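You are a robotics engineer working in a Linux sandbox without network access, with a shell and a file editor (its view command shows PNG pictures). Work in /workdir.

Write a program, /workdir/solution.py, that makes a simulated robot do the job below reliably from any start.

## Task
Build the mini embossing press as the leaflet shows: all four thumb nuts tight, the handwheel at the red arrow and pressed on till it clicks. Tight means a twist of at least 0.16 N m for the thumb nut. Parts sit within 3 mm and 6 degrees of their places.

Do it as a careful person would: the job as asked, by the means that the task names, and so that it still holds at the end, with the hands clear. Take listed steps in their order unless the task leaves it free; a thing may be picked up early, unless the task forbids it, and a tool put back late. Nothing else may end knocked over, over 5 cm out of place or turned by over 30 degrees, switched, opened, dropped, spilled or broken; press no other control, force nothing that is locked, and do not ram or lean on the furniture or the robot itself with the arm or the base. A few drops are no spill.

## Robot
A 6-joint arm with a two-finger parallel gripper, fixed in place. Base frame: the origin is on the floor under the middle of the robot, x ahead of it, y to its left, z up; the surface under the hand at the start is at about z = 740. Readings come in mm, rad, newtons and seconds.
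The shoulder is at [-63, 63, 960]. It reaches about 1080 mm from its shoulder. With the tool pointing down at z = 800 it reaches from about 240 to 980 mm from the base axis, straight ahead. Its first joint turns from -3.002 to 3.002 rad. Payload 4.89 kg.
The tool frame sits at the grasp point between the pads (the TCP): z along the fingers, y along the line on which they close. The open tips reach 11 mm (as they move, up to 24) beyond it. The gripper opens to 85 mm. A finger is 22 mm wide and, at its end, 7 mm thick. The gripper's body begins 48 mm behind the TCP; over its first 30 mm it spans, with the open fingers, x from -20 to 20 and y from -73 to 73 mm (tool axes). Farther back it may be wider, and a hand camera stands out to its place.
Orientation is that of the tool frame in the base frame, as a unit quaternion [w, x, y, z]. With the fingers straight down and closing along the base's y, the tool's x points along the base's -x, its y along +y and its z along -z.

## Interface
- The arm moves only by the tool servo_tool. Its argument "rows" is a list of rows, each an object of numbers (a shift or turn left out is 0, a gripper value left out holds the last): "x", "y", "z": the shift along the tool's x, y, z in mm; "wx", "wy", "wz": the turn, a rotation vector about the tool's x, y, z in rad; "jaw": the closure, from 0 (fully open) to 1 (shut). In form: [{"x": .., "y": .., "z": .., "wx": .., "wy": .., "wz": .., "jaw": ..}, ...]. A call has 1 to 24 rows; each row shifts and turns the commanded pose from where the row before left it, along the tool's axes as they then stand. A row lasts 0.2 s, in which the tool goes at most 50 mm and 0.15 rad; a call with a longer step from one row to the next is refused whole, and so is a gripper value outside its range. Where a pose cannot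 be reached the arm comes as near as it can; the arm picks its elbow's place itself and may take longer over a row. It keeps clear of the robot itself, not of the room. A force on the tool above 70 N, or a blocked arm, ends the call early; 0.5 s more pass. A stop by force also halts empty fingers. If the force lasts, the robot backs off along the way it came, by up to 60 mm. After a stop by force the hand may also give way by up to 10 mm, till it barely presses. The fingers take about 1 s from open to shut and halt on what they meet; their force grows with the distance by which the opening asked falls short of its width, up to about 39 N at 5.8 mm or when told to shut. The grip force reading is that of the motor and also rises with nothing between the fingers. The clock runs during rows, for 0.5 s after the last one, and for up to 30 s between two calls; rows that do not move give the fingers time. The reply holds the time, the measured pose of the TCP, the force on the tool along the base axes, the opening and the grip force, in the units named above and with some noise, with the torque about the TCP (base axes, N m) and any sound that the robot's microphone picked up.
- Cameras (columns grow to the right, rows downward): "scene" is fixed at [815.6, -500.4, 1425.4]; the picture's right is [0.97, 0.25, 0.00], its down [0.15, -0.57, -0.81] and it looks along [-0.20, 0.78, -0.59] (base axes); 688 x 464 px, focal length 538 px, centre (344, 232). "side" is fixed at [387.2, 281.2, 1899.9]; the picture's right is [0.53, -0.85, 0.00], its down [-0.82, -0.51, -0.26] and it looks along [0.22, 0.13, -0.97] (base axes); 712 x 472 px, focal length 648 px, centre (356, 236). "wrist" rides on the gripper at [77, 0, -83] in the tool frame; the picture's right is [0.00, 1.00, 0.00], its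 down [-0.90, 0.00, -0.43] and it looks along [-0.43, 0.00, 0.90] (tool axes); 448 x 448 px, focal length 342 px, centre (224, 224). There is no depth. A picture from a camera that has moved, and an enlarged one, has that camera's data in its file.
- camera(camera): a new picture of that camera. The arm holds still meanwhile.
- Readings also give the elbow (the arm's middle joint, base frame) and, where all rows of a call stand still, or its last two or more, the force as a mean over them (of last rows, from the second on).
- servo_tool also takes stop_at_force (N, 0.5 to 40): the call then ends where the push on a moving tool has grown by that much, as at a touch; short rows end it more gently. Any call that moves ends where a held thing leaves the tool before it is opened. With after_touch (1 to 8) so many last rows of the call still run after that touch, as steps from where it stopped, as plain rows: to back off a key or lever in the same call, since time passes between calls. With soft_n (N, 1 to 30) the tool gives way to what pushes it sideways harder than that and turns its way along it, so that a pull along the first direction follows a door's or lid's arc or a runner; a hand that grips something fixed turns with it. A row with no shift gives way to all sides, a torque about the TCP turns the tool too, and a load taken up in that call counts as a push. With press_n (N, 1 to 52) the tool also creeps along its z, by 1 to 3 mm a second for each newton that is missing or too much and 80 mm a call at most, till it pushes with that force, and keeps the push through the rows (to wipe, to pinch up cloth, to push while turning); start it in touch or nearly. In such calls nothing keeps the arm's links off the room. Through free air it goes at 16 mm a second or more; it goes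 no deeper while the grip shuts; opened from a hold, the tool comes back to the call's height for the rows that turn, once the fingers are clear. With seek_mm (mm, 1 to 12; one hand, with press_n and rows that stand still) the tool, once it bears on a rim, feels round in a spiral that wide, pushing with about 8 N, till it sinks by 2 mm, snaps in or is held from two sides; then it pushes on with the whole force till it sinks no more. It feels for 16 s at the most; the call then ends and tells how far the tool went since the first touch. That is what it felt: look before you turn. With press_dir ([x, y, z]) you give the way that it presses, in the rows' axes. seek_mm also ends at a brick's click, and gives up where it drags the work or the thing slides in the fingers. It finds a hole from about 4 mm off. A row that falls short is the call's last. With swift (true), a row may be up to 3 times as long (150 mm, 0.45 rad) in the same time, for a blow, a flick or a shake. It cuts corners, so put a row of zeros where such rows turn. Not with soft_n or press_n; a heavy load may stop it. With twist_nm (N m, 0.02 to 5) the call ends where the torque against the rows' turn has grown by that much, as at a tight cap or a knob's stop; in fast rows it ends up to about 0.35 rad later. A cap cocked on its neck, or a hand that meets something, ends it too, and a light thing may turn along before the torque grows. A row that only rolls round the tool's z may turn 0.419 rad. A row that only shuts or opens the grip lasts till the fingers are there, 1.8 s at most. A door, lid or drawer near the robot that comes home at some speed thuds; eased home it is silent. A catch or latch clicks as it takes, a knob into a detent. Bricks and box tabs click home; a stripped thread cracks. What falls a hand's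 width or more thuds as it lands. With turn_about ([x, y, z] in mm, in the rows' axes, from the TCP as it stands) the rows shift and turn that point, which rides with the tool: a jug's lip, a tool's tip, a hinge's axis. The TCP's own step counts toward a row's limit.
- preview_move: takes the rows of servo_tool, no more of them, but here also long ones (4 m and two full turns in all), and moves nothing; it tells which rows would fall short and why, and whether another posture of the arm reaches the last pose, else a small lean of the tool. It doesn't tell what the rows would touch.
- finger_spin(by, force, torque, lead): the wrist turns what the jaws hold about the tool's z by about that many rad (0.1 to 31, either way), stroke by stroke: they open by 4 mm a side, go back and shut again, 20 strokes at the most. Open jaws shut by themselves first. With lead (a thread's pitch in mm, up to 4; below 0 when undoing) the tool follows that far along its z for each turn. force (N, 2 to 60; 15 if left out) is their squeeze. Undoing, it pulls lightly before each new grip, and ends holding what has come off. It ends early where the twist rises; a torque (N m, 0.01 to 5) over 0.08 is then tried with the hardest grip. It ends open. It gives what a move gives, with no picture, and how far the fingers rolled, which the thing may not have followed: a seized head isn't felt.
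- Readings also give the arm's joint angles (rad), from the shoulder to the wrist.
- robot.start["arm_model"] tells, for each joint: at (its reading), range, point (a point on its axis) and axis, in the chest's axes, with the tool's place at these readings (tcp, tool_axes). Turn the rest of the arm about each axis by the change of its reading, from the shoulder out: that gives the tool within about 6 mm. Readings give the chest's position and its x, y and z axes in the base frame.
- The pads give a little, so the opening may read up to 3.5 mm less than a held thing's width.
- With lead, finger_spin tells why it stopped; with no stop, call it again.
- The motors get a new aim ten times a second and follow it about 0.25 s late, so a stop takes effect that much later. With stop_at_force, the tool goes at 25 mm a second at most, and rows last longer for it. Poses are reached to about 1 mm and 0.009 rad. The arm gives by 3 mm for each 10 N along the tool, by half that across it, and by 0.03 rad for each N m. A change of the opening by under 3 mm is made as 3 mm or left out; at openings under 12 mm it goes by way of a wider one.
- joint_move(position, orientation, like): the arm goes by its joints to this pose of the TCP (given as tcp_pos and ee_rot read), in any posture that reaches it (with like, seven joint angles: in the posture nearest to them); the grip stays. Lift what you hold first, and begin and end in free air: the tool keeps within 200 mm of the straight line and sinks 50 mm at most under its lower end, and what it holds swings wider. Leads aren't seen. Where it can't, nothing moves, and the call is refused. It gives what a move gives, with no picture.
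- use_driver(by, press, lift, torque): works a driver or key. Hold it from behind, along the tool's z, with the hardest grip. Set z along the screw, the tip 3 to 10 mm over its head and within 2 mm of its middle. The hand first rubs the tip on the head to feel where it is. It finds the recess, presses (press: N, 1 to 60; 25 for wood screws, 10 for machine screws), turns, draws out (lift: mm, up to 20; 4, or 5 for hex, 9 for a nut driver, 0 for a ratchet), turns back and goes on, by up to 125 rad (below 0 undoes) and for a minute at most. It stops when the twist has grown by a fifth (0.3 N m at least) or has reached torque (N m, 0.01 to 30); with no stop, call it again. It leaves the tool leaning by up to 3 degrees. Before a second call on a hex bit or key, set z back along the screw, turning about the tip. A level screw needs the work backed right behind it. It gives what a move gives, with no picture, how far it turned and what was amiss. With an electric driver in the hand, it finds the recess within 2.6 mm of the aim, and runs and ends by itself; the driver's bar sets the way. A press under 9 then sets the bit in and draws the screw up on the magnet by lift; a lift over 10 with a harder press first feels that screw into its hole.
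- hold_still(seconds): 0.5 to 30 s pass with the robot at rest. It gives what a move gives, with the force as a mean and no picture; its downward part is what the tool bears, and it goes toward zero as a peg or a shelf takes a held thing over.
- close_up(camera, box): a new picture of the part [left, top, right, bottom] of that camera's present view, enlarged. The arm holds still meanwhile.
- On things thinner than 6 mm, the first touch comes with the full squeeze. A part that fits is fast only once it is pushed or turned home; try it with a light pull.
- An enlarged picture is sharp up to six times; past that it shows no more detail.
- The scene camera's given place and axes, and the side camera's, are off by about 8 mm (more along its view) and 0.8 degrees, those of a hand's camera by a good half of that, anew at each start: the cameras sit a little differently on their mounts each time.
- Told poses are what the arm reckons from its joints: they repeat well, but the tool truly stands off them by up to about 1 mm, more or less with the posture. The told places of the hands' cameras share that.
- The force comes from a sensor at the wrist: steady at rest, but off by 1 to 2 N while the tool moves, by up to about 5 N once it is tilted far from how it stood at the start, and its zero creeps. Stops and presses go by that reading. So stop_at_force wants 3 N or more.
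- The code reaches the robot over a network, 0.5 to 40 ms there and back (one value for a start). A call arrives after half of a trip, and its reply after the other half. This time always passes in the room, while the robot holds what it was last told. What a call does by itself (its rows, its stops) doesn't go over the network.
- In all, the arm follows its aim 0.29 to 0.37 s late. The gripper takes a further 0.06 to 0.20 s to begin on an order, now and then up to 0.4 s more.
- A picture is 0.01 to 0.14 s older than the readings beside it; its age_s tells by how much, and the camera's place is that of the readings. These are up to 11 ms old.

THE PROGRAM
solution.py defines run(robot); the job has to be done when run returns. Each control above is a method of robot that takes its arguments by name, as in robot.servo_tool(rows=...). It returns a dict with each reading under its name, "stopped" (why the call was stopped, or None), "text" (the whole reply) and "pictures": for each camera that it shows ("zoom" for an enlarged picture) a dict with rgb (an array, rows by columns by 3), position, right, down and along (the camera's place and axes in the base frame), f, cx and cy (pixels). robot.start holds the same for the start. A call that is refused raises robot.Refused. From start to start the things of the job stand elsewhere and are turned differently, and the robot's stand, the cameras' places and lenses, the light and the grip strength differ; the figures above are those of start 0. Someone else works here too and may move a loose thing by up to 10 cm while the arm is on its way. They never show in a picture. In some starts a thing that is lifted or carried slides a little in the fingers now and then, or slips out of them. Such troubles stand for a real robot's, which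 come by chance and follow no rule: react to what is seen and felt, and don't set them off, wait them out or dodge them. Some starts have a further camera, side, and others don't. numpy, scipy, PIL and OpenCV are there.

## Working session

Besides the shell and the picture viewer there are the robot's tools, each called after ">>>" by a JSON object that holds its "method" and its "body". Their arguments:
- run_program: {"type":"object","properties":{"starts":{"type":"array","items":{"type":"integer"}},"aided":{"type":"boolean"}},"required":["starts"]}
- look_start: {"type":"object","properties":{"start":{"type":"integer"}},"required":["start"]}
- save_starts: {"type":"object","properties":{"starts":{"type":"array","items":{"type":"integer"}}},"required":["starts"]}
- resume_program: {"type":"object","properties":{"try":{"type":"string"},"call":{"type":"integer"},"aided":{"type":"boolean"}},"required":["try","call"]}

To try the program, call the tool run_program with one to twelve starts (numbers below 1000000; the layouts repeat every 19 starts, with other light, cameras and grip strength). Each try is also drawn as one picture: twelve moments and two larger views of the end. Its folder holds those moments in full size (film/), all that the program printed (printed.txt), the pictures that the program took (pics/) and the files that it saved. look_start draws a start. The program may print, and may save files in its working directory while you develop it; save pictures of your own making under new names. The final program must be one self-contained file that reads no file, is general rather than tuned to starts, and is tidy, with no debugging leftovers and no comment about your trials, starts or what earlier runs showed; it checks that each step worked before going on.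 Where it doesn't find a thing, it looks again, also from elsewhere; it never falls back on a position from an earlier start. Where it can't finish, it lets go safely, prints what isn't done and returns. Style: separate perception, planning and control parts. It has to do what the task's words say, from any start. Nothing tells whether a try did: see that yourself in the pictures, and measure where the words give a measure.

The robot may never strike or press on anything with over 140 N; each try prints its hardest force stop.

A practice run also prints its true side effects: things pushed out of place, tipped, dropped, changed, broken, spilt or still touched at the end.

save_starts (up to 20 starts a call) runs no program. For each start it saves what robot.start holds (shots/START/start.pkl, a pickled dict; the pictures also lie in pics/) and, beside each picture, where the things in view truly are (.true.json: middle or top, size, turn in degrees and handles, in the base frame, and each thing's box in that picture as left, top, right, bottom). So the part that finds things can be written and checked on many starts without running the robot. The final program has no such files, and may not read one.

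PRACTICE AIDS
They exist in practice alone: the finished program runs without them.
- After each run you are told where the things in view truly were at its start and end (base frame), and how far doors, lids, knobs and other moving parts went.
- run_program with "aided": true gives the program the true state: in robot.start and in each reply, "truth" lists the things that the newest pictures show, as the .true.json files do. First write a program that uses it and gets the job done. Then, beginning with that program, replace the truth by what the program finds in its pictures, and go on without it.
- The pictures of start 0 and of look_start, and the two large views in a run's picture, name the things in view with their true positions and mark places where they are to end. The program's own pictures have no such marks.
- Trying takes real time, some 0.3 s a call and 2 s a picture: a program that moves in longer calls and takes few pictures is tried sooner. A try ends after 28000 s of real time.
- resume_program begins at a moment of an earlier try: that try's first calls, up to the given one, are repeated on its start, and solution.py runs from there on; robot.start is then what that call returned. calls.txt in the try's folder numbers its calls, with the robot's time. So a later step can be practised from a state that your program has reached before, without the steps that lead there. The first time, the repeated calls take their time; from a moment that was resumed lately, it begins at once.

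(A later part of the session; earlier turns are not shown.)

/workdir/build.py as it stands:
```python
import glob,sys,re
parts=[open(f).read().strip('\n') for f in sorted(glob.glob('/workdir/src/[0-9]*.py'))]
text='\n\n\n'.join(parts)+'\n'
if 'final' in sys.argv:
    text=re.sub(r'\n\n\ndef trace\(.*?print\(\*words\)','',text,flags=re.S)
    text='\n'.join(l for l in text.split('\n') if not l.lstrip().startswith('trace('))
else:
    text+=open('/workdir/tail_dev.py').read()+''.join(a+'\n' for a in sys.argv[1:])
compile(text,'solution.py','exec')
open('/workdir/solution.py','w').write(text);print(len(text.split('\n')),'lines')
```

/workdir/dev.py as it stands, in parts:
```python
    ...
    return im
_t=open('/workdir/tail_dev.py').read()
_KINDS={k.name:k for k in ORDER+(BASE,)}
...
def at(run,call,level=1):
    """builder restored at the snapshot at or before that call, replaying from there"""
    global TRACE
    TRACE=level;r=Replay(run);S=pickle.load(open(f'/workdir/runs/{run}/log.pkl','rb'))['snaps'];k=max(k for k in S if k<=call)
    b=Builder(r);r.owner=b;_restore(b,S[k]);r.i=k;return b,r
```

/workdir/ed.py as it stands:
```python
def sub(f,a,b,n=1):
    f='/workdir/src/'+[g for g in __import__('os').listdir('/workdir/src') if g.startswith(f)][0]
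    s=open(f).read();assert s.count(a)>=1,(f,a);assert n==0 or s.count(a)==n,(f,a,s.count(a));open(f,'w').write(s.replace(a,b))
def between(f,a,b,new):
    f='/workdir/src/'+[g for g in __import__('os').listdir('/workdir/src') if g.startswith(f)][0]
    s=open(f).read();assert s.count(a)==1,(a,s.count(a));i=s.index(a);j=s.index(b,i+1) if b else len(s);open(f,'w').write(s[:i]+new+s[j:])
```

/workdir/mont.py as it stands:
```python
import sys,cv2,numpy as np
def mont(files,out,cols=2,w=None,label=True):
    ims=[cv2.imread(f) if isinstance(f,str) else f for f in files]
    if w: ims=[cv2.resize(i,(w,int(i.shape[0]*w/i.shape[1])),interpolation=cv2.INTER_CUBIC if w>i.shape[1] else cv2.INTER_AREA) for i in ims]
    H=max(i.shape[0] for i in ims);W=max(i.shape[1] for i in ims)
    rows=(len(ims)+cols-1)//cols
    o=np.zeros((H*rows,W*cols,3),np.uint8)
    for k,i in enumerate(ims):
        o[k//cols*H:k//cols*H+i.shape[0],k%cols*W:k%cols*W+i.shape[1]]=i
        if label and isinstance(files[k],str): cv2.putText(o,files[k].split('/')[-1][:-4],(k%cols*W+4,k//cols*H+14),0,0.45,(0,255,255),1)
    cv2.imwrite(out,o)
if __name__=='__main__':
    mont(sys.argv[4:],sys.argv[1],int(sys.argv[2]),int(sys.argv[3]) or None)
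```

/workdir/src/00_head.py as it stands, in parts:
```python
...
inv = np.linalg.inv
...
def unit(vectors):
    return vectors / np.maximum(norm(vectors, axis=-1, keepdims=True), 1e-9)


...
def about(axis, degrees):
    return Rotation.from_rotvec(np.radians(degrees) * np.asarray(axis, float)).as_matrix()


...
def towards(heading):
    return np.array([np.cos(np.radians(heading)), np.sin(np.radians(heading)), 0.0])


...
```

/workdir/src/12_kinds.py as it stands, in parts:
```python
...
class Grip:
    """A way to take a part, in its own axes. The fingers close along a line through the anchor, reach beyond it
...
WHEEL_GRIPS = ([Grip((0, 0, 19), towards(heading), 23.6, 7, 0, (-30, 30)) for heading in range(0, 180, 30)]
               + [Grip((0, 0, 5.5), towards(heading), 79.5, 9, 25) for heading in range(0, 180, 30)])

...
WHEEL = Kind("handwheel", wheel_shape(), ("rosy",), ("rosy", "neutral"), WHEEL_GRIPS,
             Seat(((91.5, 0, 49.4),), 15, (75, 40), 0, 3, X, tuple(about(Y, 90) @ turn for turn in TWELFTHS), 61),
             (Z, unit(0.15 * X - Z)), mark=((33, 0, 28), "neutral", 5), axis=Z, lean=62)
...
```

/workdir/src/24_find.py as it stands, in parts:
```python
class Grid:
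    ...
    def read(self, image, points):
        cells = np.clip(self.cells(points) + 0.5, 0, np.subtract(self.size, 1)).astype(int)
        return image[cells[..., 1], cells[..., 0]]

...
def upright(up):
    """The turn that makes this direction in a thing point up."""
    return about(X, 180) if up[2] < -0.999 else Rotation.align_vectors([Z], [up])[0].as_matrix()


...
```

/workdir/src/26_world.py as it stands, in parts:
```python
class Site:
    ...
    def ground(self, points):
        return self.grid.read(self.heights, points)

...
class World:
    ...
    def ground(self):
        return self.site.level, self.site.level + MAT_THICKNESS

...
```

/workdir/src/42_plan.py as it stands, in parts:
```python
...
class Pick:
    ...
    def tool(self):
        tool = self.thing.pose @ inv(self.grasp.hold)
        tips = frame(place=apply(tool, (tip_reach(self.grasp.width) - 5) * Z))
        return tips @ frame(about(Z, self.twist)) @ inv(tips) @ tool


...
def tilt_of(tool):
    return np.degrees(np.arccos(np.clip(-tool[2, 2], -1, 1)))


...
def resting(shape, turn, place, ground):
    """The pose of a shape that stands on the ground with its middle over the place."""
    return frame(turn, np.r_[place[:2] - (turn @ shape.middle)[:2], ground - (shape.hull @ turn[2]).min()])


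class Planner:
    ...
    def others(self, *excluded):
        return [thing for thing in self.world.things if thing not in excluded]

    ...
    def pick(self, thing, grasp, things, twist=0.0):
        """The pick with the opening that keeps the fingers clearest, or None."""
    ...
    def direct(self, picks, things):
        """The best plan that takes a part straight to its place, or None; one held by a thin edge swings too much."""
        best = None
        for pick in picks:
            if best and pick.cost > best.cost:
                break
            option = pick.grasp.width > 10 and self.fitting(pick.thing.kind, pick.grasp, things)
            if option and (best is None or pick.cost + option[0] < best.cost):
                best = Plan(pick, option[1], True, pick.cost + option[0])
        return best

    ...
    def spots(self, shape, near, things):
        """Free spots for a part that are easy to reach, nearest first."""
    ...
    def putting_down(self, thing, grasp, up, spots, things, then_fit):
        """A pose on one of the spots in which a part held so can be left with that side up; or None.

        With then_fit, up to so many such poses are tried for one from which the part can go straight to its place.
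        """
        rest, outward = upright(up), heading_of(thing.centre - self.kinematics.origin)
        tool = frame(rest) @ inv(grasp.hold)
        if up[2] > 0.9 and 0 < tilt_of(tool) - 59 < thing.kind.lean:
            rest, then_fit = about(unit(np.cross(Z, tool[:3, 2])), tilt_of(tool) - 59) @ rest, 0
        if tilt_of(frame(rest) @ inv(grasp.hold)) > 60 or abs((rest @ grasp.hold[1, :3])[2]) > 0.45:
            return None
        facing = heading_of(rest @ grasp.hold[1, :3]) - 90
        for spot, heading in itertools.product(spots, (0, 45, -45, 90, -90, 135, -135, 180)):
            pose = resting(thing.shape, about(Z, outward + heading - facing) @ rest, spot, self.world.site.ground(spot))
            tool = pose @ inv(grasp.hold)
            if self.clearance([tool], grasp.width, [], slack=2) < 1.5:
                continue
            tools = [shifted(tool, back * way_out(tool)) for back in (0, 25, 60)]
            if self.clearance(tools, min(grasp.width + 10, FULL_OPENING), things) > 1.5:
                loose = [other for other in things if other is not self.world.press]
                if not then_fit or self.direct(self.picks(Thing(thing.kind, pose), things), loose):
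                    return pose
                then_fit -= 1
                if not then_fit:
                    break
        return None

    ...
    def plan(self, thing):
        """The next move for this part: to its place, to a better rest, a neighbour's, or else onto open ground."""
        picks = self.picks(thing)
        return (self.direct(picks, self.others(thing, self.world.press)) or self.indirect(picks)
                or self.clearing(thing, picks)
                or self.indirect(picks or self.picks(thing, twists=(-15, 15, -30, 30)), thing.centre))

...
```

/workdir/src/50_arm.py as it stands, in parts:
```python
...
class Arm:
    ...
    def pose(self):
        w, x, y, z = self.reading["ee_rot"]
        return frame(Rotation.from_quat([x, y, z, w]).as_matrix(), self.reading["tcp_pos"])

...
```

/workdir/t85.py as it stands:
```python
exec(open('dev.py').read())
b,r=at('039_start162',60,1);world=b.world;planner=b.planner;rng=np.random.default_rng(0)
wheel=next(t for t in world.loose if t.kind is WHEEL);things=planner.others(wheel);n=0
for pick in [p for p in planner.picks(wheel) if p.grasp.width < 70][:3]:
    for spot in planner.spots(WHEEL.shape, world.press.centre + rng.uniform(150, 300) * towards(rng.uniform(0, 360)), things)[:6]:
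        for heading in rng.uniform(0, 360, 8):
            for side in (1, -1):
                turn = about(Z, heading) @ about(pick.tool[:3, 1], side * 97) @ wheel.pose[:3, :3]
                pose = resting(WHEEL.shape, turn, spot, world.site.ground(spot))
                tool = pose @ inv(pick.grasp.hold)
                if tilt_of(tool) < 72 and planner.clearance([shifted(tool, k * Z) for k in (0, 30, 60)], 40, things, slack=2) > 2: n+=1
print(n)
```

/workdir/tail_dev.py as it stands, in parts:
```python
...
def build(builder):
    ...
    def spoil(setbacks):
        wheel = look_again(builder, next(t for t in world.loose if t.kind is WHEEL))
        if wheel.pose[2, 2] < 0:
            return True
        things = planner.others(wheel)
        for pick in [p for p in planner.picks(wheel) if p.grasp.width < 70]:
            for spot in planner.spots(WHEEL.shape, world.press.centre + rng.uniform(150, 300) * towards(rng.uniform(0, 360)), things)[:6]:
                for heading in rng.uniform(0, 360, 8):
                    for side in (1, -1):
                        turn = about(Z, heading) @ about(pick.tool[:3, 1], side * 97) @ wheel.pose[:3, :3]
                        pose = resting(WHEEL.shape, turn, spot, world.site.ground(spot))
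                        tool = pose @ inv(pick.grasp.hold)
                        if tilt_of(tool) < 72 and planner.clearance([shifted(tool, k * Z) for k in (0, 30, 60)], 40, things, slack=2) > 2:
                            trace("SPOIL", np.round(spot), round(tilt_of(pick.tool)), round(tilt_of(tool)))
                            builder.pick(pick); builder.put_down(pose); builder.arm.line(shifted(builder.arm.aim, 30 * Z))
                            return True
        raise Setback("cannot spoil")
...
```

```bash
cd /workdir && cat > t86.py <<'E'
exec(open('dev.py').read())
b,r=at('042_start168',125,1);w=b.world;P=b.planner
wheel=next(t for t in w.loose if t.kind is WHEEL)
rng=np.random.default_rng(1)
for alone in (0,1):
  if alone: w.loose=[wheel]
  for spot in ((577,314),(401,558),(258,701),(118,647),(700,250),(850,300),(800,100)):
    out=[]
    for h in range(0,360,60):
        spot=np.array(spot,float)
        wheel.pose=resting(WHEEL.shape,about(Z,h)@upright(WHEEL.ups[1])@about(Z,0),spot,w.site.ground(spot))
        picks=P.picks(wheel);things=P.others(wheel);spots=P.spots(wheel.shape,wheel.centre,things)
        good=[p for p in picks if tilt_of(inv(p.grasp.hold))<125]
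        p=P.plan(wheel)
        out.append((len(good),sum(P.putting_down(wheel,p.grasp,Z,spots[:10],things,3) is not None for p in good),p and round(float(p.goal[2,2]),1)))
    print(alone,spot,out)
E
python t86.py
```

```text
0 [577. 314.] [(4, 0, -1.0), (6, 0, -1.0), (4, 0, -1.0), (1, 0, -1.0), (1, 0, -1.0), (2, 0, -1.0)]
0 [401. 558.] [(3, 0, -1.0), (3, 0, -1.0), (0, 0, -1.0), (2, 0, -1.0), (4, 0, -1.0), (5, 0, -1.0)]
0 [258. 701.] [(1, 0, -1.0), (3, 0, -1.0), (5, 0, -1.0), (3, 0, -1.0), (2, 0, -1.0), (1, 0, -1.0)]
0 [118. 647.] [(1, 0, -1.0), (4, 0, -1.0), (5, 0, -1.0), (5, 0, -1.0), (3, 0, -1.0), (2, 0, -1.0)]
0 [700. 250.] [(0, 0, 1.0), (0, 0, 1.0), (0, 0, -1.0), (0, 0, -1.0), (0, 0, 1.0), (0, 0, 1.0)]
0 [850. 300.] [(0, 0, -1.0), (0, 0, -1.0), (0, 0, -1.0), (0, 0, -1.0), (0, 0, 1.0), (0, 0, -1.0)]
0 [800. 100.] [(0, 0, -1.0), (0, 0, -1.0), (0, 0, 1.0), (0, 0, -1.0), (0, 0, -1.0), (0, 0, -1.0)]
1 [577. 314.] [(4, 0, -1.0), (6, 0, -1.0), (4, 0, -1.0), (1, 0, -1.0), (1, 0, -1.0), (2, 0, -1.0)]
1 [401. 558.] [(6, 0, -1.0), (7, 0, -1.0), (6, 0, -1.0), (7, 0, -1.0), (6, 0, -1.0), (7, 0, -1.0)]
1 [258. 701.] [(2, 0, -1.0), (4, 0, -1.0), (5, 0, -1.0), (4, 0, -1.0), (3, 0, -1.0), (1, 0, -1.0)]
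1 [118. 647.] [(1, 0, -1.0), (4, 0, -1.0), (5, 0, -1.0), (5, 0, -1.0), (3, 0, -1.0), (2, 0, -1.0)]
1 [700. 250.] [(3, 0, -1.0), (5, 0, -1.0), (5, 0, -1.0), (3, 0, -1.0), (2, 0, -1.0), (3, 0, -1.0)]
1 [850. 300.] [(4, 0, -1.0), (3, 0, -1.0), (1, 0, -1.0), (0, 0, -1.0), (0, 0, -1.0), (1, 0, -1.0)]
1 [800. 100.] [(5, 0, -1.0), (5, 0, -1.0), (4, 0, -1.0), (4, 0, -1.0), (4, 0, -1.0), (4, 0, -1.0)]
```

```bash
cd /workdir && python - <<'E'
from ed import *
sub('12','lean=62','lean=70')
sub('12','''               + [Grip((0, 0, 5.5), towards(heading), 79.5, 9, 25) for heading in range(0, 180, 30)])''',
'''               + [Grip((0, 0, 5.5), towards(heading), 79.5, 9, 25, tuple(np.arange(-172.5, 180, 15)))
                  for heading in range(0, 180, 30)])''')
sub('42','''        if up[2] > 0.9 and 0 < tilt_of(tool) - 59 < thing.kind.lean:
            rest, then_fit = about(unit(np.cross(Z, tool[:3, 2])), tilt_of(tool) - 59) @ rest, 0
''','''        lean = tilt_of(tool) - (59 if tool[2, 0] > 0 else 45)
        if up[2] > 0.9 and 0 < lean < thing.kind.lean:
            rest, then_fit = about(unit(np.cross(Z, tool[:3, 2])), lean) @ rest, 0
''')
s=open('tail_dev.py').read()
s=s.replace("if tilt_of(tool) < 72 and planner","if pose[2, 0] < -0.8 and tilt_of(tool) < 76 and planner").replace("side * 97) @ wheel","side * 102) @ wheel").replace("things)[:6]:","things)[:12]:")
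open('tail_dev.py','w').write(s)
E
sed -i 's/<125/<130/; s/for alone in (0,1)/for alone in (1,)/' t86.py; python t86.py; sed -i 's/side \* 97/side * 102/; s/if tilt_of(tool) < 72/if pose[2,0]<-0.8 and tilt_of(tool) < 76/; s/\]\[:3\]:/]:/' t85.py; python t85.py
```

```text
1 [577. 314.] [(10, 5, 0.4), (12, 6, 0.4), (9, 3, 0.4), (6, 0, -1.0), (5, 0, -1.0), (7, 2, 0.4)]
1 [401. 558.] [(18, 7, 0.4), (15, 4, 0.4), (17, 6, 0.4), (17, 6, 0.4), (16, 5, 0.4), (16, 6, 0.4)]
1 [258. 701.] [(7, 2, 0.4), (9, 4, 0.4), (9, 4, 0.4), (10, 4, 0.4), (7, 1, 0.4), (7, 0, -1.0)]
1 [118. 647.] [(7, 0, -1.0), (8, 2, 0.4), (11, 6, 0.4), (11, 6, 0.4), (9, 3, 0.4), (7, 0, -1.0)]
1 [700. 250.] [(12, 4, 0.4), (13, 7, 0.4), (12, 6, 0.4), (9, 2, 0.4), (12, 3, 0.4), (12, 3, 0.4)]
1 [850. 300.] [(6, 2, 0.4), (7, 3, 0.4), (3, 1, 0.4), (0, 0, -1.0), (1, 0, -1.0), (4, 1, 0.4)]
1 [800. 100.] [(12, 5, 0.4), (14, 7, 0.4), (12, 4, 0.4), (11, 2, 0.4), (11, 3, 0.4), (14, 6, 0.4)]
2
```

```bash
cd /workdir && python - <<'E'
from ed import *
sub('42','''or None; one held by a thin edge swings too much."""''','''or None; one held by an edge or rim swings too much."""''')
sub('42','option = pick.grasp.width > 10 and','option = 10 < pick.grasp.width < 78 and')
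s=open('tail_dev.py').read()
s=s.replace("rng.uniform(0, 360, 8)","rng.uniform(0, 360, 20)")
open('tail_dev.py','w').write(s)
E
python build.py FLIP=3
```

```text
2771 lines
```

>>> {"method": "run_program", "body": {"starts": [162,163,168]}}

```text
start 162: the program ran to its end; ended at 421 s after 249 calls; force stops 0; side effects: none; picture: runs/043_start162/film.png
truly, at the start (base frame, mm): press base middle [631.0, 413.0, 801.0], turned -130.0 degrees; foot bearing middle [339.0, 363.0, 763.0], turned 83.0 degrees; foot bearing middle [527.0, 524.0, 765.0], turned 50.0 degrees; double bearing middle [357.0, 518.0, 765.0], turned -13.0 degrees; double bearing middle [476.0, 676.0, 762.0], turned -59.0 degrees; bearing cap middle [394.0, 425.0, 757.0], turned 101.0 degrees; bearing cap middle [534.0, 632.0, 749.0], turned -179.0 degrees; long drive roller middle [667.0, 54.0, 763.0], turned 41.0 degrees; short idle roller middle [700.0, 103.0, 763.0], turned 41.0 degrees; feed table middle [799.0, 269.0, 779.0], turned -49.0 degrees; feed table middle [944.0, 310.0, 771.0], turned -51.0 degrees; handle plate middle [729.0, 181.0, 776.0], turned -49.0 degrees; thumb nut middle [199.0, 508.0, 751.0], turned -44.0 degrees; thumb nut middle [292.0, 579.0, 755.0], turned -134.0 degrees; thumb nut middle [329.0, 609.0, 755.0], turned -47.0 degrees; thumb nut middle [386.0, 647.0, 755.0], turned 26.0 degrees
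truly, at the end (base frame, mm): press base middle [631.0, 413.0, 801.0], turned -130.0 degrees; foot bearing middle [339.0, 363.0, 763.0], turned 83.0 degrees; foot bearing middle [527.0, 524.0, 765.0], turned 50.0 degrees; double bearing middle [357.0, 518.0, 765.0], turned -13.0 degrees; double bearing middle [476.0, 676.0, 762.0], turned -59.0 degrees; bearing cap middle [394.0, 425.0, 757.0], turned 101.0 degrees; bearing cap middle [534.0, 632.0, 749.0], turned -179.0 degrees; long drive roller middle [667.0, 54.0, 763.0], turned 41.0 degrees; short idle roller middle [700.0, 103.0, 763.0], turned 41.0 degrees; feed table middle [799.0, 269.0, 779.0], turned -49.0 degrees; feed table middle [944.0, 310.0, 771.0], turned -51.0 degrees; handle plate middle [729.0, 181.0, 776.0], turned -49.0 degrees; thumb nut middle [199.0, 508.0, 751.0], turned -44.0 degrees; thumb nut middle [292.0, 579.0, 755.0], turned -134.0 degrees; thumb nut middle [329.0, 609.0, 755.0], turned -47.0 degrees; thumb nut middle [386.0, 647.0, 755.0], turned 26.0 degrees
Setback: there is no free route.
Setback: the handwheel is not where it was.
FLIP 0 True 23.6
Setback: the handwheel is not where it was.
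FLIP 1 True 23.6
Setback: the handwheel is not where it was.
FLIP 2 True 23.6
Not fitted: 2 x foot bearing, 1 x long drive roller, 2 x feed table, 2 x double bearing, 1 x short idle roller, 2 x bearing cap, 1 x handle plate, 4 x thumb nut, 1 x handwheel.
real s 322 cpu 82 calls 249 pictures 88

start 163: the program ran to its end; ended at 592 s after 285 calls; force stops 0; side effects: ep wheel on the floor; picture: runs/043_start163/film.png
truly, at the start (base frame, mm): press base middle [764.0, 471.0, 801.0], turned -130.0 degrees; foot bearing middle [420.0, 439.0, 765.0], turned 7.0 degrees; foot bearing middle [596.0, 611.0, 765.0], turned -132.0 degrees; double bearing middle [425.0, 529.0, 765.0], turned -44.0 degrees; double bearing middle [549.0, 736.0, 762.0], turned 111.0 degrees; bearing cap middle [508.0, 632.0, 757.0], turned -144.0 degrees; bearing cap middle [654.0, 695.0, 749.0], turned 57.0 degrees; long drive roller middle [774.0, 116.0, 763.0], turned 45.0 degrees; short idle roller middle [803.0, 167.0, 763.0], turned 45.0 degrees; feed table middle [891.0, 339.0, 779.0], turned -45.0 degrees; feed table middle [1011.0, 246.0, 779.0], turned 120.0 degrees; handle plate middle [827.0, 247.0, 776.0], turned -45.0 degrees; thumb nut middle [320.0, 631.0, 755.0], turned 44.0 degrees; thumb nut middle [389.0, 634.0, 755.0], turned 137.0 degrees; thumb nut middle [410.0, 683.0, 755.0], turned -134.0 degrees; thumb nut middle [527.0, 792.0, 747.0], turned -55.0 degrees
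truly, at the end (base frame, mm): press base middle [729.0, 460.0, 801.0], turned -130.0 degrees; foot bearing middle [420.0, 439.0, 765.0], turned 7.0 degrees; foot bearing middle [596.0, 611.0, 765.0], turned -132.0 degrees; double bearing middle [425.0, 529.0, 765.0], turned -44.0 degrees; double bearing middle [549.0, 736.0, 762.0], turned 111.0 degrees; bearing cap middle [508.0, 632.0, 757.0], turned -144.0 degrees; bearing cap middle [654.0, 695.0, 749.0], turned 57.0 degrees; long drive roller middle [774.0, 116.0, 763.0], turned 45.0 degrees; short idle roller middle [803.0, 167.0, 763.0], turned 45.0 degrees; feed table middle [891.0, 339.0, 779.0], turned -45.0 degrees; feed table middle [1011.0, 246.0, 779.0], turned 120.0 degrees; handle plate middle [827.0, 247.0, 776.0], turned -45.0 degrees; thumb nut middle [320.0, 631.0, 755.0], turned 44.0 degrees; thumb nut middle [389.0, 634.0, 755.0], turned 137.0 degrees; thumb nut middle [410.0, 683.0, 755.0], turned -134.0 degrees; thumb nut middle [527.0, 792.0, 747.0], turned -55.0 degrees
Setback: the handwheel is not where it was.
Setback: no handwheel is in sight.
Setback: no handwheel is in sight.
Setback: no handwheel is in sight.
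Setback: no handwheel is in sight.
Setback: no handwheel is in sight.
Setback: no handwheel is in sight.
FLIP 0 False
Not fitted: 2 x foot bearing, 1 x long drive roller, 2 x feed table, 2 x double bearing, 1 x short idle roller, 2 x bearing cap, 1 x handle plate, 4 x thumb nut, 1 x handwheel.
real s 497 cpu 222 calls 285 pictures 126

start 168: the program ran to its end; ended at 728 s after 360 calls; force stops 0; side effects: ep wheel on the floor; picture: runs/043_start168/film.png
truly, at the start (base frame, mm): press base middle [671.0, 423.0, 801.0], turned -125.0 degrees; foot bearing middle [433.0, 455.0, 765.0], turned -153.0 degrees; foot bearing middle [525.0, 531.0, 765.0], turned 59.0 degrees; double bearing middle [331.0, 440.0, 765.0], turned 92.0 degrees; double bearing middle [593.0, 614.0, 757.0], turned -24.0 degrees; bearing cap middle [387.0, 360.0, 757.0], turned -1.0 degrees; bearing cap middle [494.0, 638.0, 755.0], turned 175.0 degrees; long drive roller middle [683.0, 48.0, 763.0], turned 44.0 degrees; short idle roller middle [714.0, 99.0, 763.0], turned 44.0 degrees; feed table middle [772.0, 306.0, 779.0], turned -114.0 degrees; feed table middle [949.0, 165.0, 779.0], turned -114.0 degrees; handle plate middle [739.0, 179.0, 776.0], turned -46.0 degrees; thumb nut middle [249.0, 451.0, 752.0], turned 144.0 degrees; thumb nut middle [303.0, 571.0, 755.0], turned -135.0 degrees; thumb nut middle [355.0, 658.0, 755.0], turned 148.0 degrees; thumb nut middle [411.0, 675.0, 755.0], turned 150.0 degrees
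truly, at the end (base frame, mm): press base middle [671.0, 423.0, 801.0], turned -125.0 degrees; foot bearing middle [433.0, 455.0, 765.0], turned -153.0 degrees; foot bearing middle [525.0, 531.0, 765.0], turned 59.0 degrees; double bearing middle [331.0, 440.0, 765.0], turned 92.0 degrees; double bearing middle [593.0, 614.0, 757.0], turned -24.0 degrees; bearing cap middle [389.0, 357.0, 756.0], turned -7.0 degrees; bearing cap middle [494.0, 638.0, 755.0], turned 175.0 degrees; long drive roller middle [683.0, 48.0, 763.0], turned 44.0 degrees; short idle roller middle [714.0, 99.0, 763.0], turned 44.0 degrees; feed table middle [772.0, 306.0, 779.0], turned -114.0 degrees; feed table middle [949.0, 165.0, 779.0], turned -114.0 degrees; handle plate middle [739.0, 179.0, 776.0], turned -46.0 degrees; thumb nut middle [249.0, 451.0, 752.0], turned 144.0 degrees; thumb nut middle [303.0, 571.0, 755.0], turned -135.0 degrees; thumb nut middle [355.0, 658.0, 755.0], turned 148.0 degrees; thumb nut middle [411.0, 675.0, 755.0], turned 150.0 degrees
Setback: the handwheel is not where it was.
FLIP 0 True 23.6
Setback: the handwheel is not where it was.
Setback: no handwheel is in sight.
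Setback: no handwheel is in sight.
Setback: no handwheel is in sight.
Setback: no handwheel is in sight.
Setback: no handwheel is in sight.
Setback: no handwheel is in sight.
FLIP 1 False
Not fitted: 2 x foot bearing, 1 x long drive roller, 2 x feed table, 2 x double bearing, 1 x short idle roller, 2 x bearing cap, 1 x handle plate, 4 x thumb nut, 1 x handwheel.
real s 606 cpu 274 calls 360 pictures 160
```

```bash
cd /workdir; ls runs | tail -8; for d in runs/043*; do echo == $d; grep -E 'SPOIL|FLIP|handwheel \[|astray|Setback|heard|width' $d/trace.txt | cut -c1-125 | head -40; done
```

```text
041_start163
041_start168
042_start162
042_start163
042_start168
043_start162
043_start163
043_start168
== runs/043_start162
[52] SPOIL [424. 584.] 30 72
[58]   width 24.0 of 23.6
Setback: there is no free route.
[86] SPOIL [536. 276.] 30 72
[92]   width 24.0 of 23.6
[108]   astray handwheel []
Setback: the handwheel is not where it was.
[118] handwheel [529. 309. 755.] [0. 0. 1.] tilt 30 w 23.6 36 cost 19.6 fit [92.  0. 49.]
[124]   width 24.0 of 23.6
FLIP 0 True 23.6
[140] SPOIL [508. 276.] 30 72
[146]   width 24.0 of 23.6
[162]   astray handwheel []
Setback: the handwheel is not where it was.
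[163] heard: thud
[172] handwheel [509. 308. 755.] [-0.    0.01  1.  ] tilt 30 w 23.6 36 cost 19.6 fit [92.  0. 49.]
[178]   width 24.0 of 23.6
FLIP 1 True 23.6
[194] SPOIL [424. 584.] 30 72
[200]   width 24.0 of 23.6
[218] heard: thud
[221]   astray handwheel []
Setback: the handwheel is not where it was.
[231] handwheel [434. 533. 763.] [0.   0.01 1.  ] tilt 30 w 23.6 36 cost 19.5 fit [92.  0. 49.]
[237]   width 24.0 of 23.6
FLIP 2 True 23.6
== runs/043_start163
[56]   width 63.2 of 63.4
[72] SPOIL [564. 360.] 30 72
[78]   width 23.9 of 23.6
[96] heard: thud, thud
[97]   astray handwheel []
Setback: the handwheel is not where it was.
[98] heard: thud
[132]   astray handwheel []
[139]   astray handwheel []
Setback: no handwheel is in sight.
[168]   astray handwheel []
Setback: no handwheel is in sight.
[197]   astray handwheel []
Setback: no handwheel is in sight.
[226]   astray handwheel []
Setback: no handwheel is in sight.
[255]   astray handwheel []
Setback: no handwheel is in sight.
[284]   astray handwheel []
Setback: no handwheel is in sight.
FLIP 0 False
== runs/043_start168
[54] SPOIL [508. 332.] 30 72
[60]   width 24.1 of 23.6
[79]   astray handwheel []
Setback: the handwheel is not where it was.
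[114]   astray bearing cap []
[121]   astray bearing cap []
[125] handwheel [413. 316. 768.] [-0.35 -0.04  0.94] tilt 10 w 23.6 36 cost 18.1 fit [92.  0. 49.]
[131]   width 24.1 of 23.6
FLIP 0 True 23.6
[147] SPOIL [480. 304.] 30 72
[153]   width 24.1 of 23.6
[168] heard: thud, thud, thud
[169]   astray handwheel []
Setback: the handwheel is not where it was.
[204]   astray handwheel []
[210]   astray handwheel []
Setback: no handwheel is in sight.
[241]   astray handwheel []
Setback: no handwheel is in sight.
[270]   astray handwheel []
Setback: no handwheel is in sight.
[299]   astray handwheel []
Setback: no handwheel is in sight.
[330]   astray handwheel []
Setback: no handwheel is in sight.
[359]   astray handwheel []
Setback: no handwheel is in sight.
FLIP 1 False
```

```bash
cd /workdir; diff -r old/src_037 src
```

```text
diff -r old/src_037/12_kinds.py src/12_kinds.py
32a33
>     Left leaning by no more than its lean, it drops upright by itself.
46a48
>     lean: float = 0.0
70a73,75
> WHEEL_GRIPS = ([Grip((0, 0, 19), towards(heading), 23.6, 7, 0, (-30, 30)) for heading in range(0, 180, 30)]
>                + [Grip((0, 0, 5.5), towards(heading), 79.5, 9, 25, tuple(np.arange(-172.5, 180, 15)))
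>                   for heading in range(0, 180, 30)])
93,94c98
< WHEEL = Kind("handwheel", wheel_shape(), ("rosy",), ("rosy", "neutral"),
<              [Grip((0, 0, 19), towards(heading), 23.6, 7, 0, (-30, 30)) for heading in range(0, 180, 30)],
---
> WHEEL = Kind("handwheel", wheel_shape(), ("rosy",), ("rosy", "neutral"), WHEEL_GRIPS,
96c100
<              mark=((33, 0, 28), "neutral", 5), axis=Z)
---
>              (Z, unit(0.15 * X - Z)), mark=((33, 0, 28), "neutral", 5), axis=Z, lean=70)
diff -r old/src_037/24_find.py src/24_find.py
112c112
<     """The pose turned about its own axis so that the kind's coloured mark lies where the pictures show it."""
---
>     """The pose turned about its own axis so that the kind's coloured mark lies where it is seen, above the ground."""
114a115,116
>     bottoms = [(thing.shape.hull @ pose[2, :3]).min() for pose in poses]
>     poses = [pose for pose, bottom in zip(poses, bottoms) if bottom > max(bottoms) - 3]
186c188,189
<         same = kind.mark or any(np.allclose(rest @ alike, about(Z, 180) @ rest, atol=0.01) for alike in kind.alike)
---
>         alikes = HALF_TURN if kind.mark else kind.alike
>         same = any(np.allclose(rest @ alike, about(Z, 180) @ rest, atol=0.01) for alike in alikes)
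diff -r old/src_037/42_plan.py src/42_plan.py
281c281
<         """The best plan that takes a part straight to its place, or None; one held by a thin edge swings too much."""
---
>         """The best plan that takes a part straight to its place, or None; one held by an edge or rim swings too much."""
286c286
<             option = pick.grasp.width > 10 and self.fitting(pick.thing.kind, pick.grasp, things)
---
>             option = 10 < pick.grasp.width < 78 and self.fitting(pick.thing.kind, pick.grasp, things)
314a315,318
>         tool = frame(rest) @ inv(grasp.hold)
>         lean = tilt_of(tool) - (59 if tool[2, 0] > 0 else 45)
>         if up[2] > 0.9 and 0 < lean < thing.kind.lean:
>             rest, then_fit = about(unit(np.cross(Z, tool[:3, 2])), lean) @ rest, 0
```

```bash
cd /workdir; mkdir -p old/src_flip && cp src/*.py old/src_flip/ && cp old/src_037/*.py src/ && python build.py final && python lint.py; wc solution.py; cp solution.py old/solution_044.py
```

```text
2544 lines
lines 2544 >120: 0 >130: 0 max 120
[]
  2543  15588 128052 solution.py
```

```bash
cd /workdir; sed -n 1,420p solution.py
```

```text
"""Builds the mini embossing press as its leaflet shows.

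Parts of this file: models, perception, planning, control, and the job itself.
Lengths are in mm, angles in degrees unless named otherwise, poses are 4x4 matrices.
"""
import functools
import itertools
from dataclasses import dataclass, field

import cv2
import numpy as np
from scipy import ndimage
from scipy.spatial.transform import Rotation

X, Y, Z = AXES = np.eye(3)
inv = np.linalg.inv
norm = np.linalg.norm


def unit(vectors):
    return vectors / np.maximum(norm(vectors, axis=-1, keepdims=True), 1e-9)


def frame(turn=AXES, place=(0, 0, 0)):
    pose = np.eye(4)
    pose[:3, :3], pose[:3, 3] = turn, place
    return pose


def about(axis, degrees):
    return Rotation.from_rotvec(np.radians(degrees) * np.asarray(axis, float)).as_matrix()


def turn_of(matrix):
    """The rotation vector of a rotation or pose, in degrees."""
    return np.degrees(Rotation.from_matrix(matrix[:3, :3]).as_rotvec())


def heading_of(vector):
    return np.degrees(np.arctan2(vector[1], vector[0]))


def towards(heading):
    return np.array([np.cos(np.radians(heading)), np.sin(np.radians(heading)), 0.0])


def apply(pose, points):
    return np.asarray(points, float) @ pose[:3, :3].T + pose[:3, 3]


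def shifted(pose, by):
    return frame(pose[:3, :3], pose[:3, 3] + by)


def nudged(pose, step):
    """The pose shifted by step[:3] and turned about its own origin by step[3:], in outer axes."""
    return frame(Rotation.from_rotvec(np.radians(step[3:])).as_matrix() @ pose[:3, :3], pose[:3, 3] + step[:3])


def step_between(start, end):
    """The step that nudges one pose to another."""
    return np.r_[end[:3, 3] - start[:3, 3], turn_of(end[:3, :3] @ start[:3, :3].T)]


def pointing_down(heading, pitch=0.0):
    """Tool axes with the camera behind the heading; a positive pitch raises the camera."""
    return about(Z, heading) @ np.diag([-1.0, 1.0, -1.0]) @ about(Y, pitch)


class Setback(Exception):
    """A step did not work; it may be tried again after a new look, first of all around the place."""

    def __init__(self, text, place=None):
        super().__init__(text)
        self.place = place


# ======================================================================================
# Models
# ======================================================================================

class Shape:
    """A rigid thing as convex bodies, with samples along the edges that show in a picture.

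    An edge sample has a centre, a tangent, a rounding radius and the normals of the two faces
    that meet there. The side of a rod counts as four fully rounded edges.
    """

    def __init__(self, spacing=3.0):
        self.spacing = spacing
        self.bodies, self.corners, self.samples = [], [], []

    def edge(self, centres, tangents, first, second, length, radius=0.0):
        columns = [np.broadcast_to(v, centres.shape) for v in (centres, tangents, first, second)]
        self.samples.append(np.column_stack(columns + [np.full((len(centres), 2), (radius, length / len(centres)))]))

    def line(self, start, end, first, second, radius=0.0):
        start, run = np.array(start, float), np.subtract(end, start)
        count = max(2, int(norm(run) / self.spacing + 0.37))
        self.edge(start + np.outer((np.arange(count) + 0.5) / count, run), run / norm(run), first, second,
                  norm(run), radius)

    def arc(self, centre, axis, radius, hole=False, span=(0, 360), bevel=0.0):
        """The round edge of a face with this normal; its angles start from the next axis."""
        first = np.roll(np.abs(axis), 1)
        length = radius * np.radians(span[1] - span[0])
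        count = max(int((span[1] - span[0]) / 18), int(length / self.spacing + 0.37))
        angles = np.radians(span[0] + (span[1] - span[0]) * (np.arange(count) + 0.5) / count)
        outward = np.outer(np.cos(angles), first) + np.outer(np.sin(angles), np.roll(first, 1))
        points, tangents, side = centre + radius * outward, np.cross(axis, outward), -outward if hole else outward
        if bevel:
            points = points - 0.3 * unit(axis + side)
            self.edge(points - bevel * side, tangents, axis, unit(axis + side), length, 0.3)
            self.edge(points - bevel * axis, tangents, unit(axis + side), side, length, 0.3)
        else:
            self.edge(points, tangents, axis, side, length)

    def polygon(self, corners, normal, hole=False):
        """The straight edges around a face, or around a hole in it."""
        corners = np.array(corners, float)
        for start, end in zip(corners, np.roll(corners, 1, axis=0)):
            side = np.cross(end - start, normal) / norm(end - start)
            side *= np.sign(side @ (start - corners.mean(0))) * (-1 if hole else 1)
            self.line(start, end, normal, side)

    def body(self, normals, corners, rounding=0.0):
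        self.corners.append(np.array(corners, float))
        self.bodies.append(np.column_stack([normals, 0.3 * rounding - (self.corners[-1] @ normals.T).max(0)]))

    def box(self, xs, ys, zs, rounding=0.0, edges=True, solid=True):
        limits = np.sort([xs, ys, zs], axis=1)
        if solid:
            self.body(np.r_[AXES, -AXES], list(itertools.product(*limits)), rounding)
        centre, half = limits.mean(1), np.ptp(limits, axis=1) / 2 - rounding
        for k, a, b in itertools.product(range(3 if edges else 0), (-1, 1), (-1, 1)):
            first, second = a * AXES[k - 1], b * AXES[k - 2]
            middle, along = centre + (first + second) * half, AXES[k] * half
            self.line(middle - along, middle + along, first, second, rounding)

    def prism(self, axis, ends, section):
        """A body without edges along one of the axes, with this convex section in the two next axes."""
        section = cv2.convexHull(np.array(section, np.float32))[:, 0] @ [np.roll(axis, 1), np.roll(axis, 2)]
        normals = unit(np.cross(section - np.roll(section, 1, axis=0), axis))
        self.body(np.r_[normals, [axis, -axis]], [corner + end * axis for end in ends for corner in section])

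    def rod(self, centre, axis, radius, ends, bevels=(0, 0), edges=True, solid=True):
        ring = np.array([about(axis, 30 * k) @ np.roll(axis, 1) for k in range(12)])
        start, end = (centre + axis * end for end in ends)
        if solid:
            self.body(np.r_[ring @ about(axis, 15), [axis, -axis]], np.r_[start + radius * ring, end + radius * ring],
                      1.5 * max(bevels))
        if edges:
            self.arc(start, -axis, radius, bevel=bevels[0])
            self.arc(end, axis, radius, bevel=bevels[1])
            for k in range(0, 12, 3):
                self.line(start + bevels[0] * axis, end - bevels[1] * axis, ring[k], ring[k - 3], radius)

    def finish(self):
        self.samples = np.concatenate(self.samples or [np.zeros((0, 14))])
        self.solid = Solid(self.bodies)
        self.hull = np.concatenate(self.corners)
        self.middle = (self.hull.min(0) + self.hull.max(0)) / 2
        self.radius = norm(self.hull - self.middle, axis=1).max()
        return self

    def carrying(self, other, pose):
        """This shape with another on it, whose edges count for less as it has some play."""
        shape, added = Shape(), other.samples[::2].copy()
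        added[:, :12] = (added[:, :12].reshape(-1, 3) @ pose[:3, :3].T).reshape(-1, 12)
        added[:, :3] += pose[:3, 3]
        added[:, 13] *= 0.8
        shape.samples, shape.bodies = [self.samples, added], self.bodies + other.solid.moved(pose)
        shape.corners = self.corners + [apply(pose, corners) for corners in other.corners]
        return shape.finish()

    def skin(self):
        """Points all over the surface; they lie closer together on small bodies."""
        points = list(self.corners)
        for planes, corners in zip(self.bodies, self.corners):
            low, high = corners.min(0), corners.max(0)
            spacing = np.clip(np.sort(high - low)[1] / 5, 4, 12)
            counts = ((high - low) / spacing + 2).astype(int)
            grid = np.array(list(itertools.product(*map(np.linspace, low, high, counts))))
            grid = grid[abs((grid @ planes[:, :3].T + planes[:, 3]).max(1)) < 0.6 * spacing]
            for _ in range(3):
                heights = grid @ planes[:, :3].T + planes[:, 3]
                grid = grid - heights.max(1)[:, None] * planes[heights.argmax(1), :3]
            points.append(grid)
        points = np.concatenate(points)
        return points[self.solid.distance(points) > -1]


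class Solid:
    """A union of convex bodies, each a set of planes with outward normals."""

    def __init__(self, bodies):
        self.bodies = list(bodies)
        self.planes = np.concatenate(self.bodies).astype(np.float32)
        self.starts = np.cumsum([0] + [len(planes) for planes in self.bodies[:-1]])

    def moved(self, pose, grown=0.0):
        return [planes @ inv(pose) - [0, 0, 0, grown] for planes in self.bodies]

    def heights(self, points):
        return self.planes[:, :3] @ np.asarray(points, np.float32).T + self.planes[:, 3:]

    def distance(self, points):
        """A lower bound on each point's distance; negative inside."""
        return np.maximum.reduceat(self.heights(points), self.starts).min(0)

    def hides(self, points, eye):
        """Whether a body lies between each point and the eye."""
        here, there = self.heights(points), self.heights([eye])
        with np.errstate(divide="ignore", invalid="ignore"):
            crossing = here / (here - there)
        enter = np.where(here > 0, np.where(there > 0, 2, crossing), 0)
        leave = np.where((there > 0) & (here <= 0), crossing, 1)
        return (np.maximum.reduceat(enter, self.starts) < np.minimum.reduceat(leave, self.starts)).any(0)


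POSTS = np.array([(x, y, 0) for x in (-66, 66) for y in (-27, 27)], float)


def base_shape():
    """The slab with its two sockets, four posts and the arrow, which points along x."""
    shape = Shape()
    shape.box((-85, 85), (-75, 75), (0, 16), 3.0)
    shape.samples = [edge for edge in shape.samples if edge[:, 2].max() > 8]
    for y in (-45, 45):
        shape.box((-40.05, 40.05), (y - 18.05, y + 18.05), (16, 28), solid=False)
        for side in (-1, 1):
            shape.box((side * 35.3, side * 40.05), (y - 18.05, y + 18.05), (16, 28), edges=False)
            shape.box((-35.3, 35.3), (y + side * 13.3, y + side * 18.05), (16, 28), edges=False)
        shape.polygon([(a * 35.3, y + b * 13.3, 28) for a, b in ((1, 1), (-1, 1), (-1, -1), (1, -1))], Z, True)
    for post in POSTS:
        shape.rod(post, Z, 3.93, (16, 119))
        shape.rod(post, Z, 3.0, (119, 121.35))
    shape.polygon([(77, -7, 16.05), (77, 7, 16.05), (83, 0, 16.05)], Z, True)
    return shape.finish()


def block_shape(half, notches):
    """A bearing block of this half height, notched on top (1) or beneath (-1)."""
    shape, x, y, notch = Shape(2.5), 8.87, 37.85, 6.6
    shape.box((-x, x), (-y, y), (-half, half), edges=False)
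    for a, b in itertools.product((-1, 1), repeat=2):
        shape.line((a * x, b * y, -half), (a * x, b * y, half), a * X, b * Y)
        shape.line((-x, a * y, b * half), (x, a * y, b * half), a * Y, b * Z)
        shape.arc((0, a * 27, b * half), b * Z, 4.77, hole=True)
        for end in (-1, 1):
            shape.line((a * x, end * notch * (b in notches), b * half), (a * x, end * y, b * half), a * X, b * Z)
        if b in notches:
            shape.line((-x, a * notch, b * half), (x, a * notch, b * half), -a * Y, b * Z)
            shape.arc((a * x, 0, b * half), a * X, notch, hole=True, span=(90 + 90 * b, 270 + 90 * b))
    return shape.finish()


def roller_shape(long):
    """A barrel along x with its two journals; the long roller's shaft for the wheel points along x."""
    shape = Shape()
    shape.rod(0, X, 15, (-55.8, 55.8), (1, 1))
    shape.rod(0, X, 5.95, (-76, -55.8), (1, 0))
    shape.rod(0, X, 5.95, (55.8, 92 if long else 76), (0, 0 if long else 1))
    if long:
        shape.rod(0, X, 4.9, (92, 106), (0, 1))
    return shape.finish()


def feed_shape():
    """A foot, the table on it, and a guide at each end."""
    shape = Shape()
    shape.box((-35, 35), (-13, 13), (0, 41), 0.8)
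    shape.box((-50, 50), (-25.95, 25.95), (41, 48), 0.8)
    for side in (-1, 1):
        shape.box((side * 48, side * 54), (-25.95, 25.95), (41, 61), 0.8)
    return shape.finish()


def plate_shape():
    """The plate with its four holes and its handle."""
    shape = Shape()
    shape.box((-78, 78), (-40, 40), (0, 6))
    shape.samples = [edge for edge in shape.samples if edge[:, 2].min() > 5]
    for post in POSTS:
        shape.arc(post + 6 * Z, Z, 4.75, hole=True)
    shape.box((-33.5, 33.5), (-7.8, 7.8), (28, 37.3), 3)
    for side in (-1, 1):
        shape.box((side * 25, side * 33.5), (-6, 6), (6, 28), edges=False)
    return shape.finish()


def nut_shape():
    """A twelve-sided head on a round collar."""
    shape, radius, low, high = Shape(1.7), 13.55, -3.55, 7.5
    shape.rod(0, Z, radius, (low, high), edges=False)
    for height, normal in ((low, -Z), (high, Z)):
        shape.polygon([radius * towards(30 * k) + height * Z for k in range(12)], normal)
    for k in range(12):
        corner = (radius - 0.1) * towards(30 * k)
        shape.line(corner + low * Z, corner + high * Z, towards(30 * k - 15), towards(30 * k + 15), 0.1)
    shape.rod(0, Z, 7.9, (-high, low))
    shape.arc(high * Z, Z, 4.22, hole=True)
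    shape.arc(-high * Z, -Z, 4.22, hole=True)
    return shape.finish()


def wheel_shape():
    """A disc with a raised rim, a hub and a crank pin."""
    shape = Shape()
    shape.rod(0, Z, 40, (0, 11), (0, 0.9), solid=False)
    shape.rod(0, Z, 39, (0, 3.5), edges=False)
    for heading in range(0, 360, 30):
        shape.prism(Z, (0, 10.7), [radius * towards(heading + k)[:2] for radius in (35.3, 39.7) for k in (0, 30)])
    shape.arc(11 * Z, Z, 34, hole=True)
    shape.rod(0, Z, 12, (3.5, 27), (0, 1.9))
    shape.rod(33 * X, Z, 6, (11, 33.5), edges=False)
    for heading in range(0, 360, 90):
        shape.line((33, 0, 18), (33, 0, 31), towards(heading), towards(heading + 90), 6)
    return shape.finish()


FULL_OPENING = 85.2


def tip_reach(width):
    """How far the finger tips stand beyond the TCP at this opening."""
    return np.sqrt(57.15 ** 2 - (width / 2 - 4.9) ** 2) - 32.55


@functools.lru_cache(maxsize=64)
def hand_shape(width, whole=True):
    """The gripper in the tool frame: the whole of it with its camera, or as much as that camera sees."""
    shape, tip, half = Shape(), tip_reach(width), width / 2
    widest = 61 + 0.28 * half
    links = {
        11: [(half, tip), (half + 7, tip), (half + 8, tip - 38), (half, tip - 38)],
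        8: [(half + 6, tip - 3), (half + 14, tip - 7), (half + 15, tip - 38), (half + 6, tip - 38)],
        13.5: [(half + 1, tip - 36), (half + 17, tip - 36), (half + 32, tip - 54), (widest, -72), (widest, -98),
               (30, -98), (half + 1, tip - 54)],
        19.5: [(half + 2, tip - 47), (half + 8, tip - 44), (half + 15, tip - 50), (21, -88), (7, -82)],
    }
    for side, (breadth, section) in itertools.product((1, -1), links.items()):
        shape.prism(X, (-breadth, breadth), np.multiply([side, 1], section))
    shape.box((-20, 20), (-42, 42), (-92, -48), edges=False)
    if whole:
        shape.rod(0, Z, 39, (-175, -72), edges=False)
        shape.box((-56, -30), (-18, 18), (-122, -78), edges=False)
        shape.box((30, 101), (-15, 15), (-120, -75), edges=False)
    return shape.finish()


@dataclass
class Grip:
    """A way to take a part, in its own axes. The fingers close along a line through the anchor, reach beyond it
    by the depth, and come from above or leaning about that line. With a slide, they hold it nearer a pad's corner."""
    anchor: tuple
    across: np.ndarray
    width: float
    depth: float
    cost: float = 0.0
    leans: tuple = tuple(range(-180, 180, 15))
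    slide: float = 0.0


@dataclass
class Seat:
    """How a part goes on: its places in the base's axes, the way it comes from, and distances along that way at
    which it first meets its guides, is looked at first and last, and is let go; it is aimed somewhat beyond."""
    places: tuple
    meets: float
    looks: tuple
    let_go: float = 0.0
    beyond: float = 3.0
    way: np.ndarray = field(default_factory=lambda: Z)
    turns: tuple = None
    steepest: float = 32.0


@dataclass(eq=False)
class Kind:
    """A kind of part. It is spotted by its hue, may rest with any of the ups on top, and looks alike after some turns.

    It may lie on a stand of some height. Some of it must show the tint. A shiny part's rim mirrors any colour.
    """
    name: str
    shape: Shape
    hue: tuple
    colours: tuple
    grips: list
    seat: Seat = None
    ups: tuple = (Z,)
    alike: tuple = (AXES,)
    mark: tuple = None
    axis: np.ndarray = None
    stand: float = 0.0
    shiny: bool = False
    tint: tuple = None


def block_grips(height, depths):
    flat = [Grip((0, y, 0), X, 17.75, depth, abs(y) / 8 + k) for y in (0, -14, 14) for k, depth in enumerate(depths)]
    ends = [Grip((0, 0, 0), Y, 75.7, depth, 1.5 + k / 2) for k, depth in enumerate((4.5, 2, -2))]
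    return flat + ends + [Grip((0, y, 0), Z, height, depth, 4) for y in (0, -20, 20) for depth in (3, -2)]


HALF_TURN = (AXES, about(Z, 180))
TWELFTHS = tuple(about(Z, heading) for heading in range(0, 360, 30))
NOT_GROUND, GREY, DARK_GREY = ("neutral", "rosy", "teal", "brass"), ("neutral",), ("neutral", "black")
ROLLS = tuple(about(X, angle) for angle in (0, -12, 12))
ROLLER_GRIPS = ([Grip((x, 0, 0), roll @ Y, 30, depth, abs(x) / 8, (0,))
                 for x in (0, -15, 15, -32, 32, -48, 48) for roll, depth in zip(ROLLS, (7, 5, 5))]
                + [Grip((x, 0, 0), Y, 11.9, 4, 10, (0,)) for x in (-69, 69)])
FEED_GRIPS = ([Grip((x, 0, 44.5), Y, 51.9, 3.5, abs(x) / 12) for x in (0, -15, 15, -30, 30, -42, 42)]
              + [Grip((x, y, 55), X, 6, depth, max(5, abs(y) / 2), tuple(range(-55, 56, 10)))
                 for x in (-51, 51) for y in (0, -10, 10, -20, 20) for depth in (4, 0, -4)]
              + [Grip((x, y, 44.5), Z, 7, 3, 6) for x in (0, -25, 25) for y in (-21, 21)]
              + [Grip((0, 0, 20), X, 70, 4, 4), Grip((0, 0, 15), Y, 26, 5, 3)])
NUT_GRIPS = ([Grip((0, 0, 2), towards(heading), 26.2, depth, k)
              for heading in range(15, 180, 30) for k, depth in enumerate((4, 1, -2))]
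```

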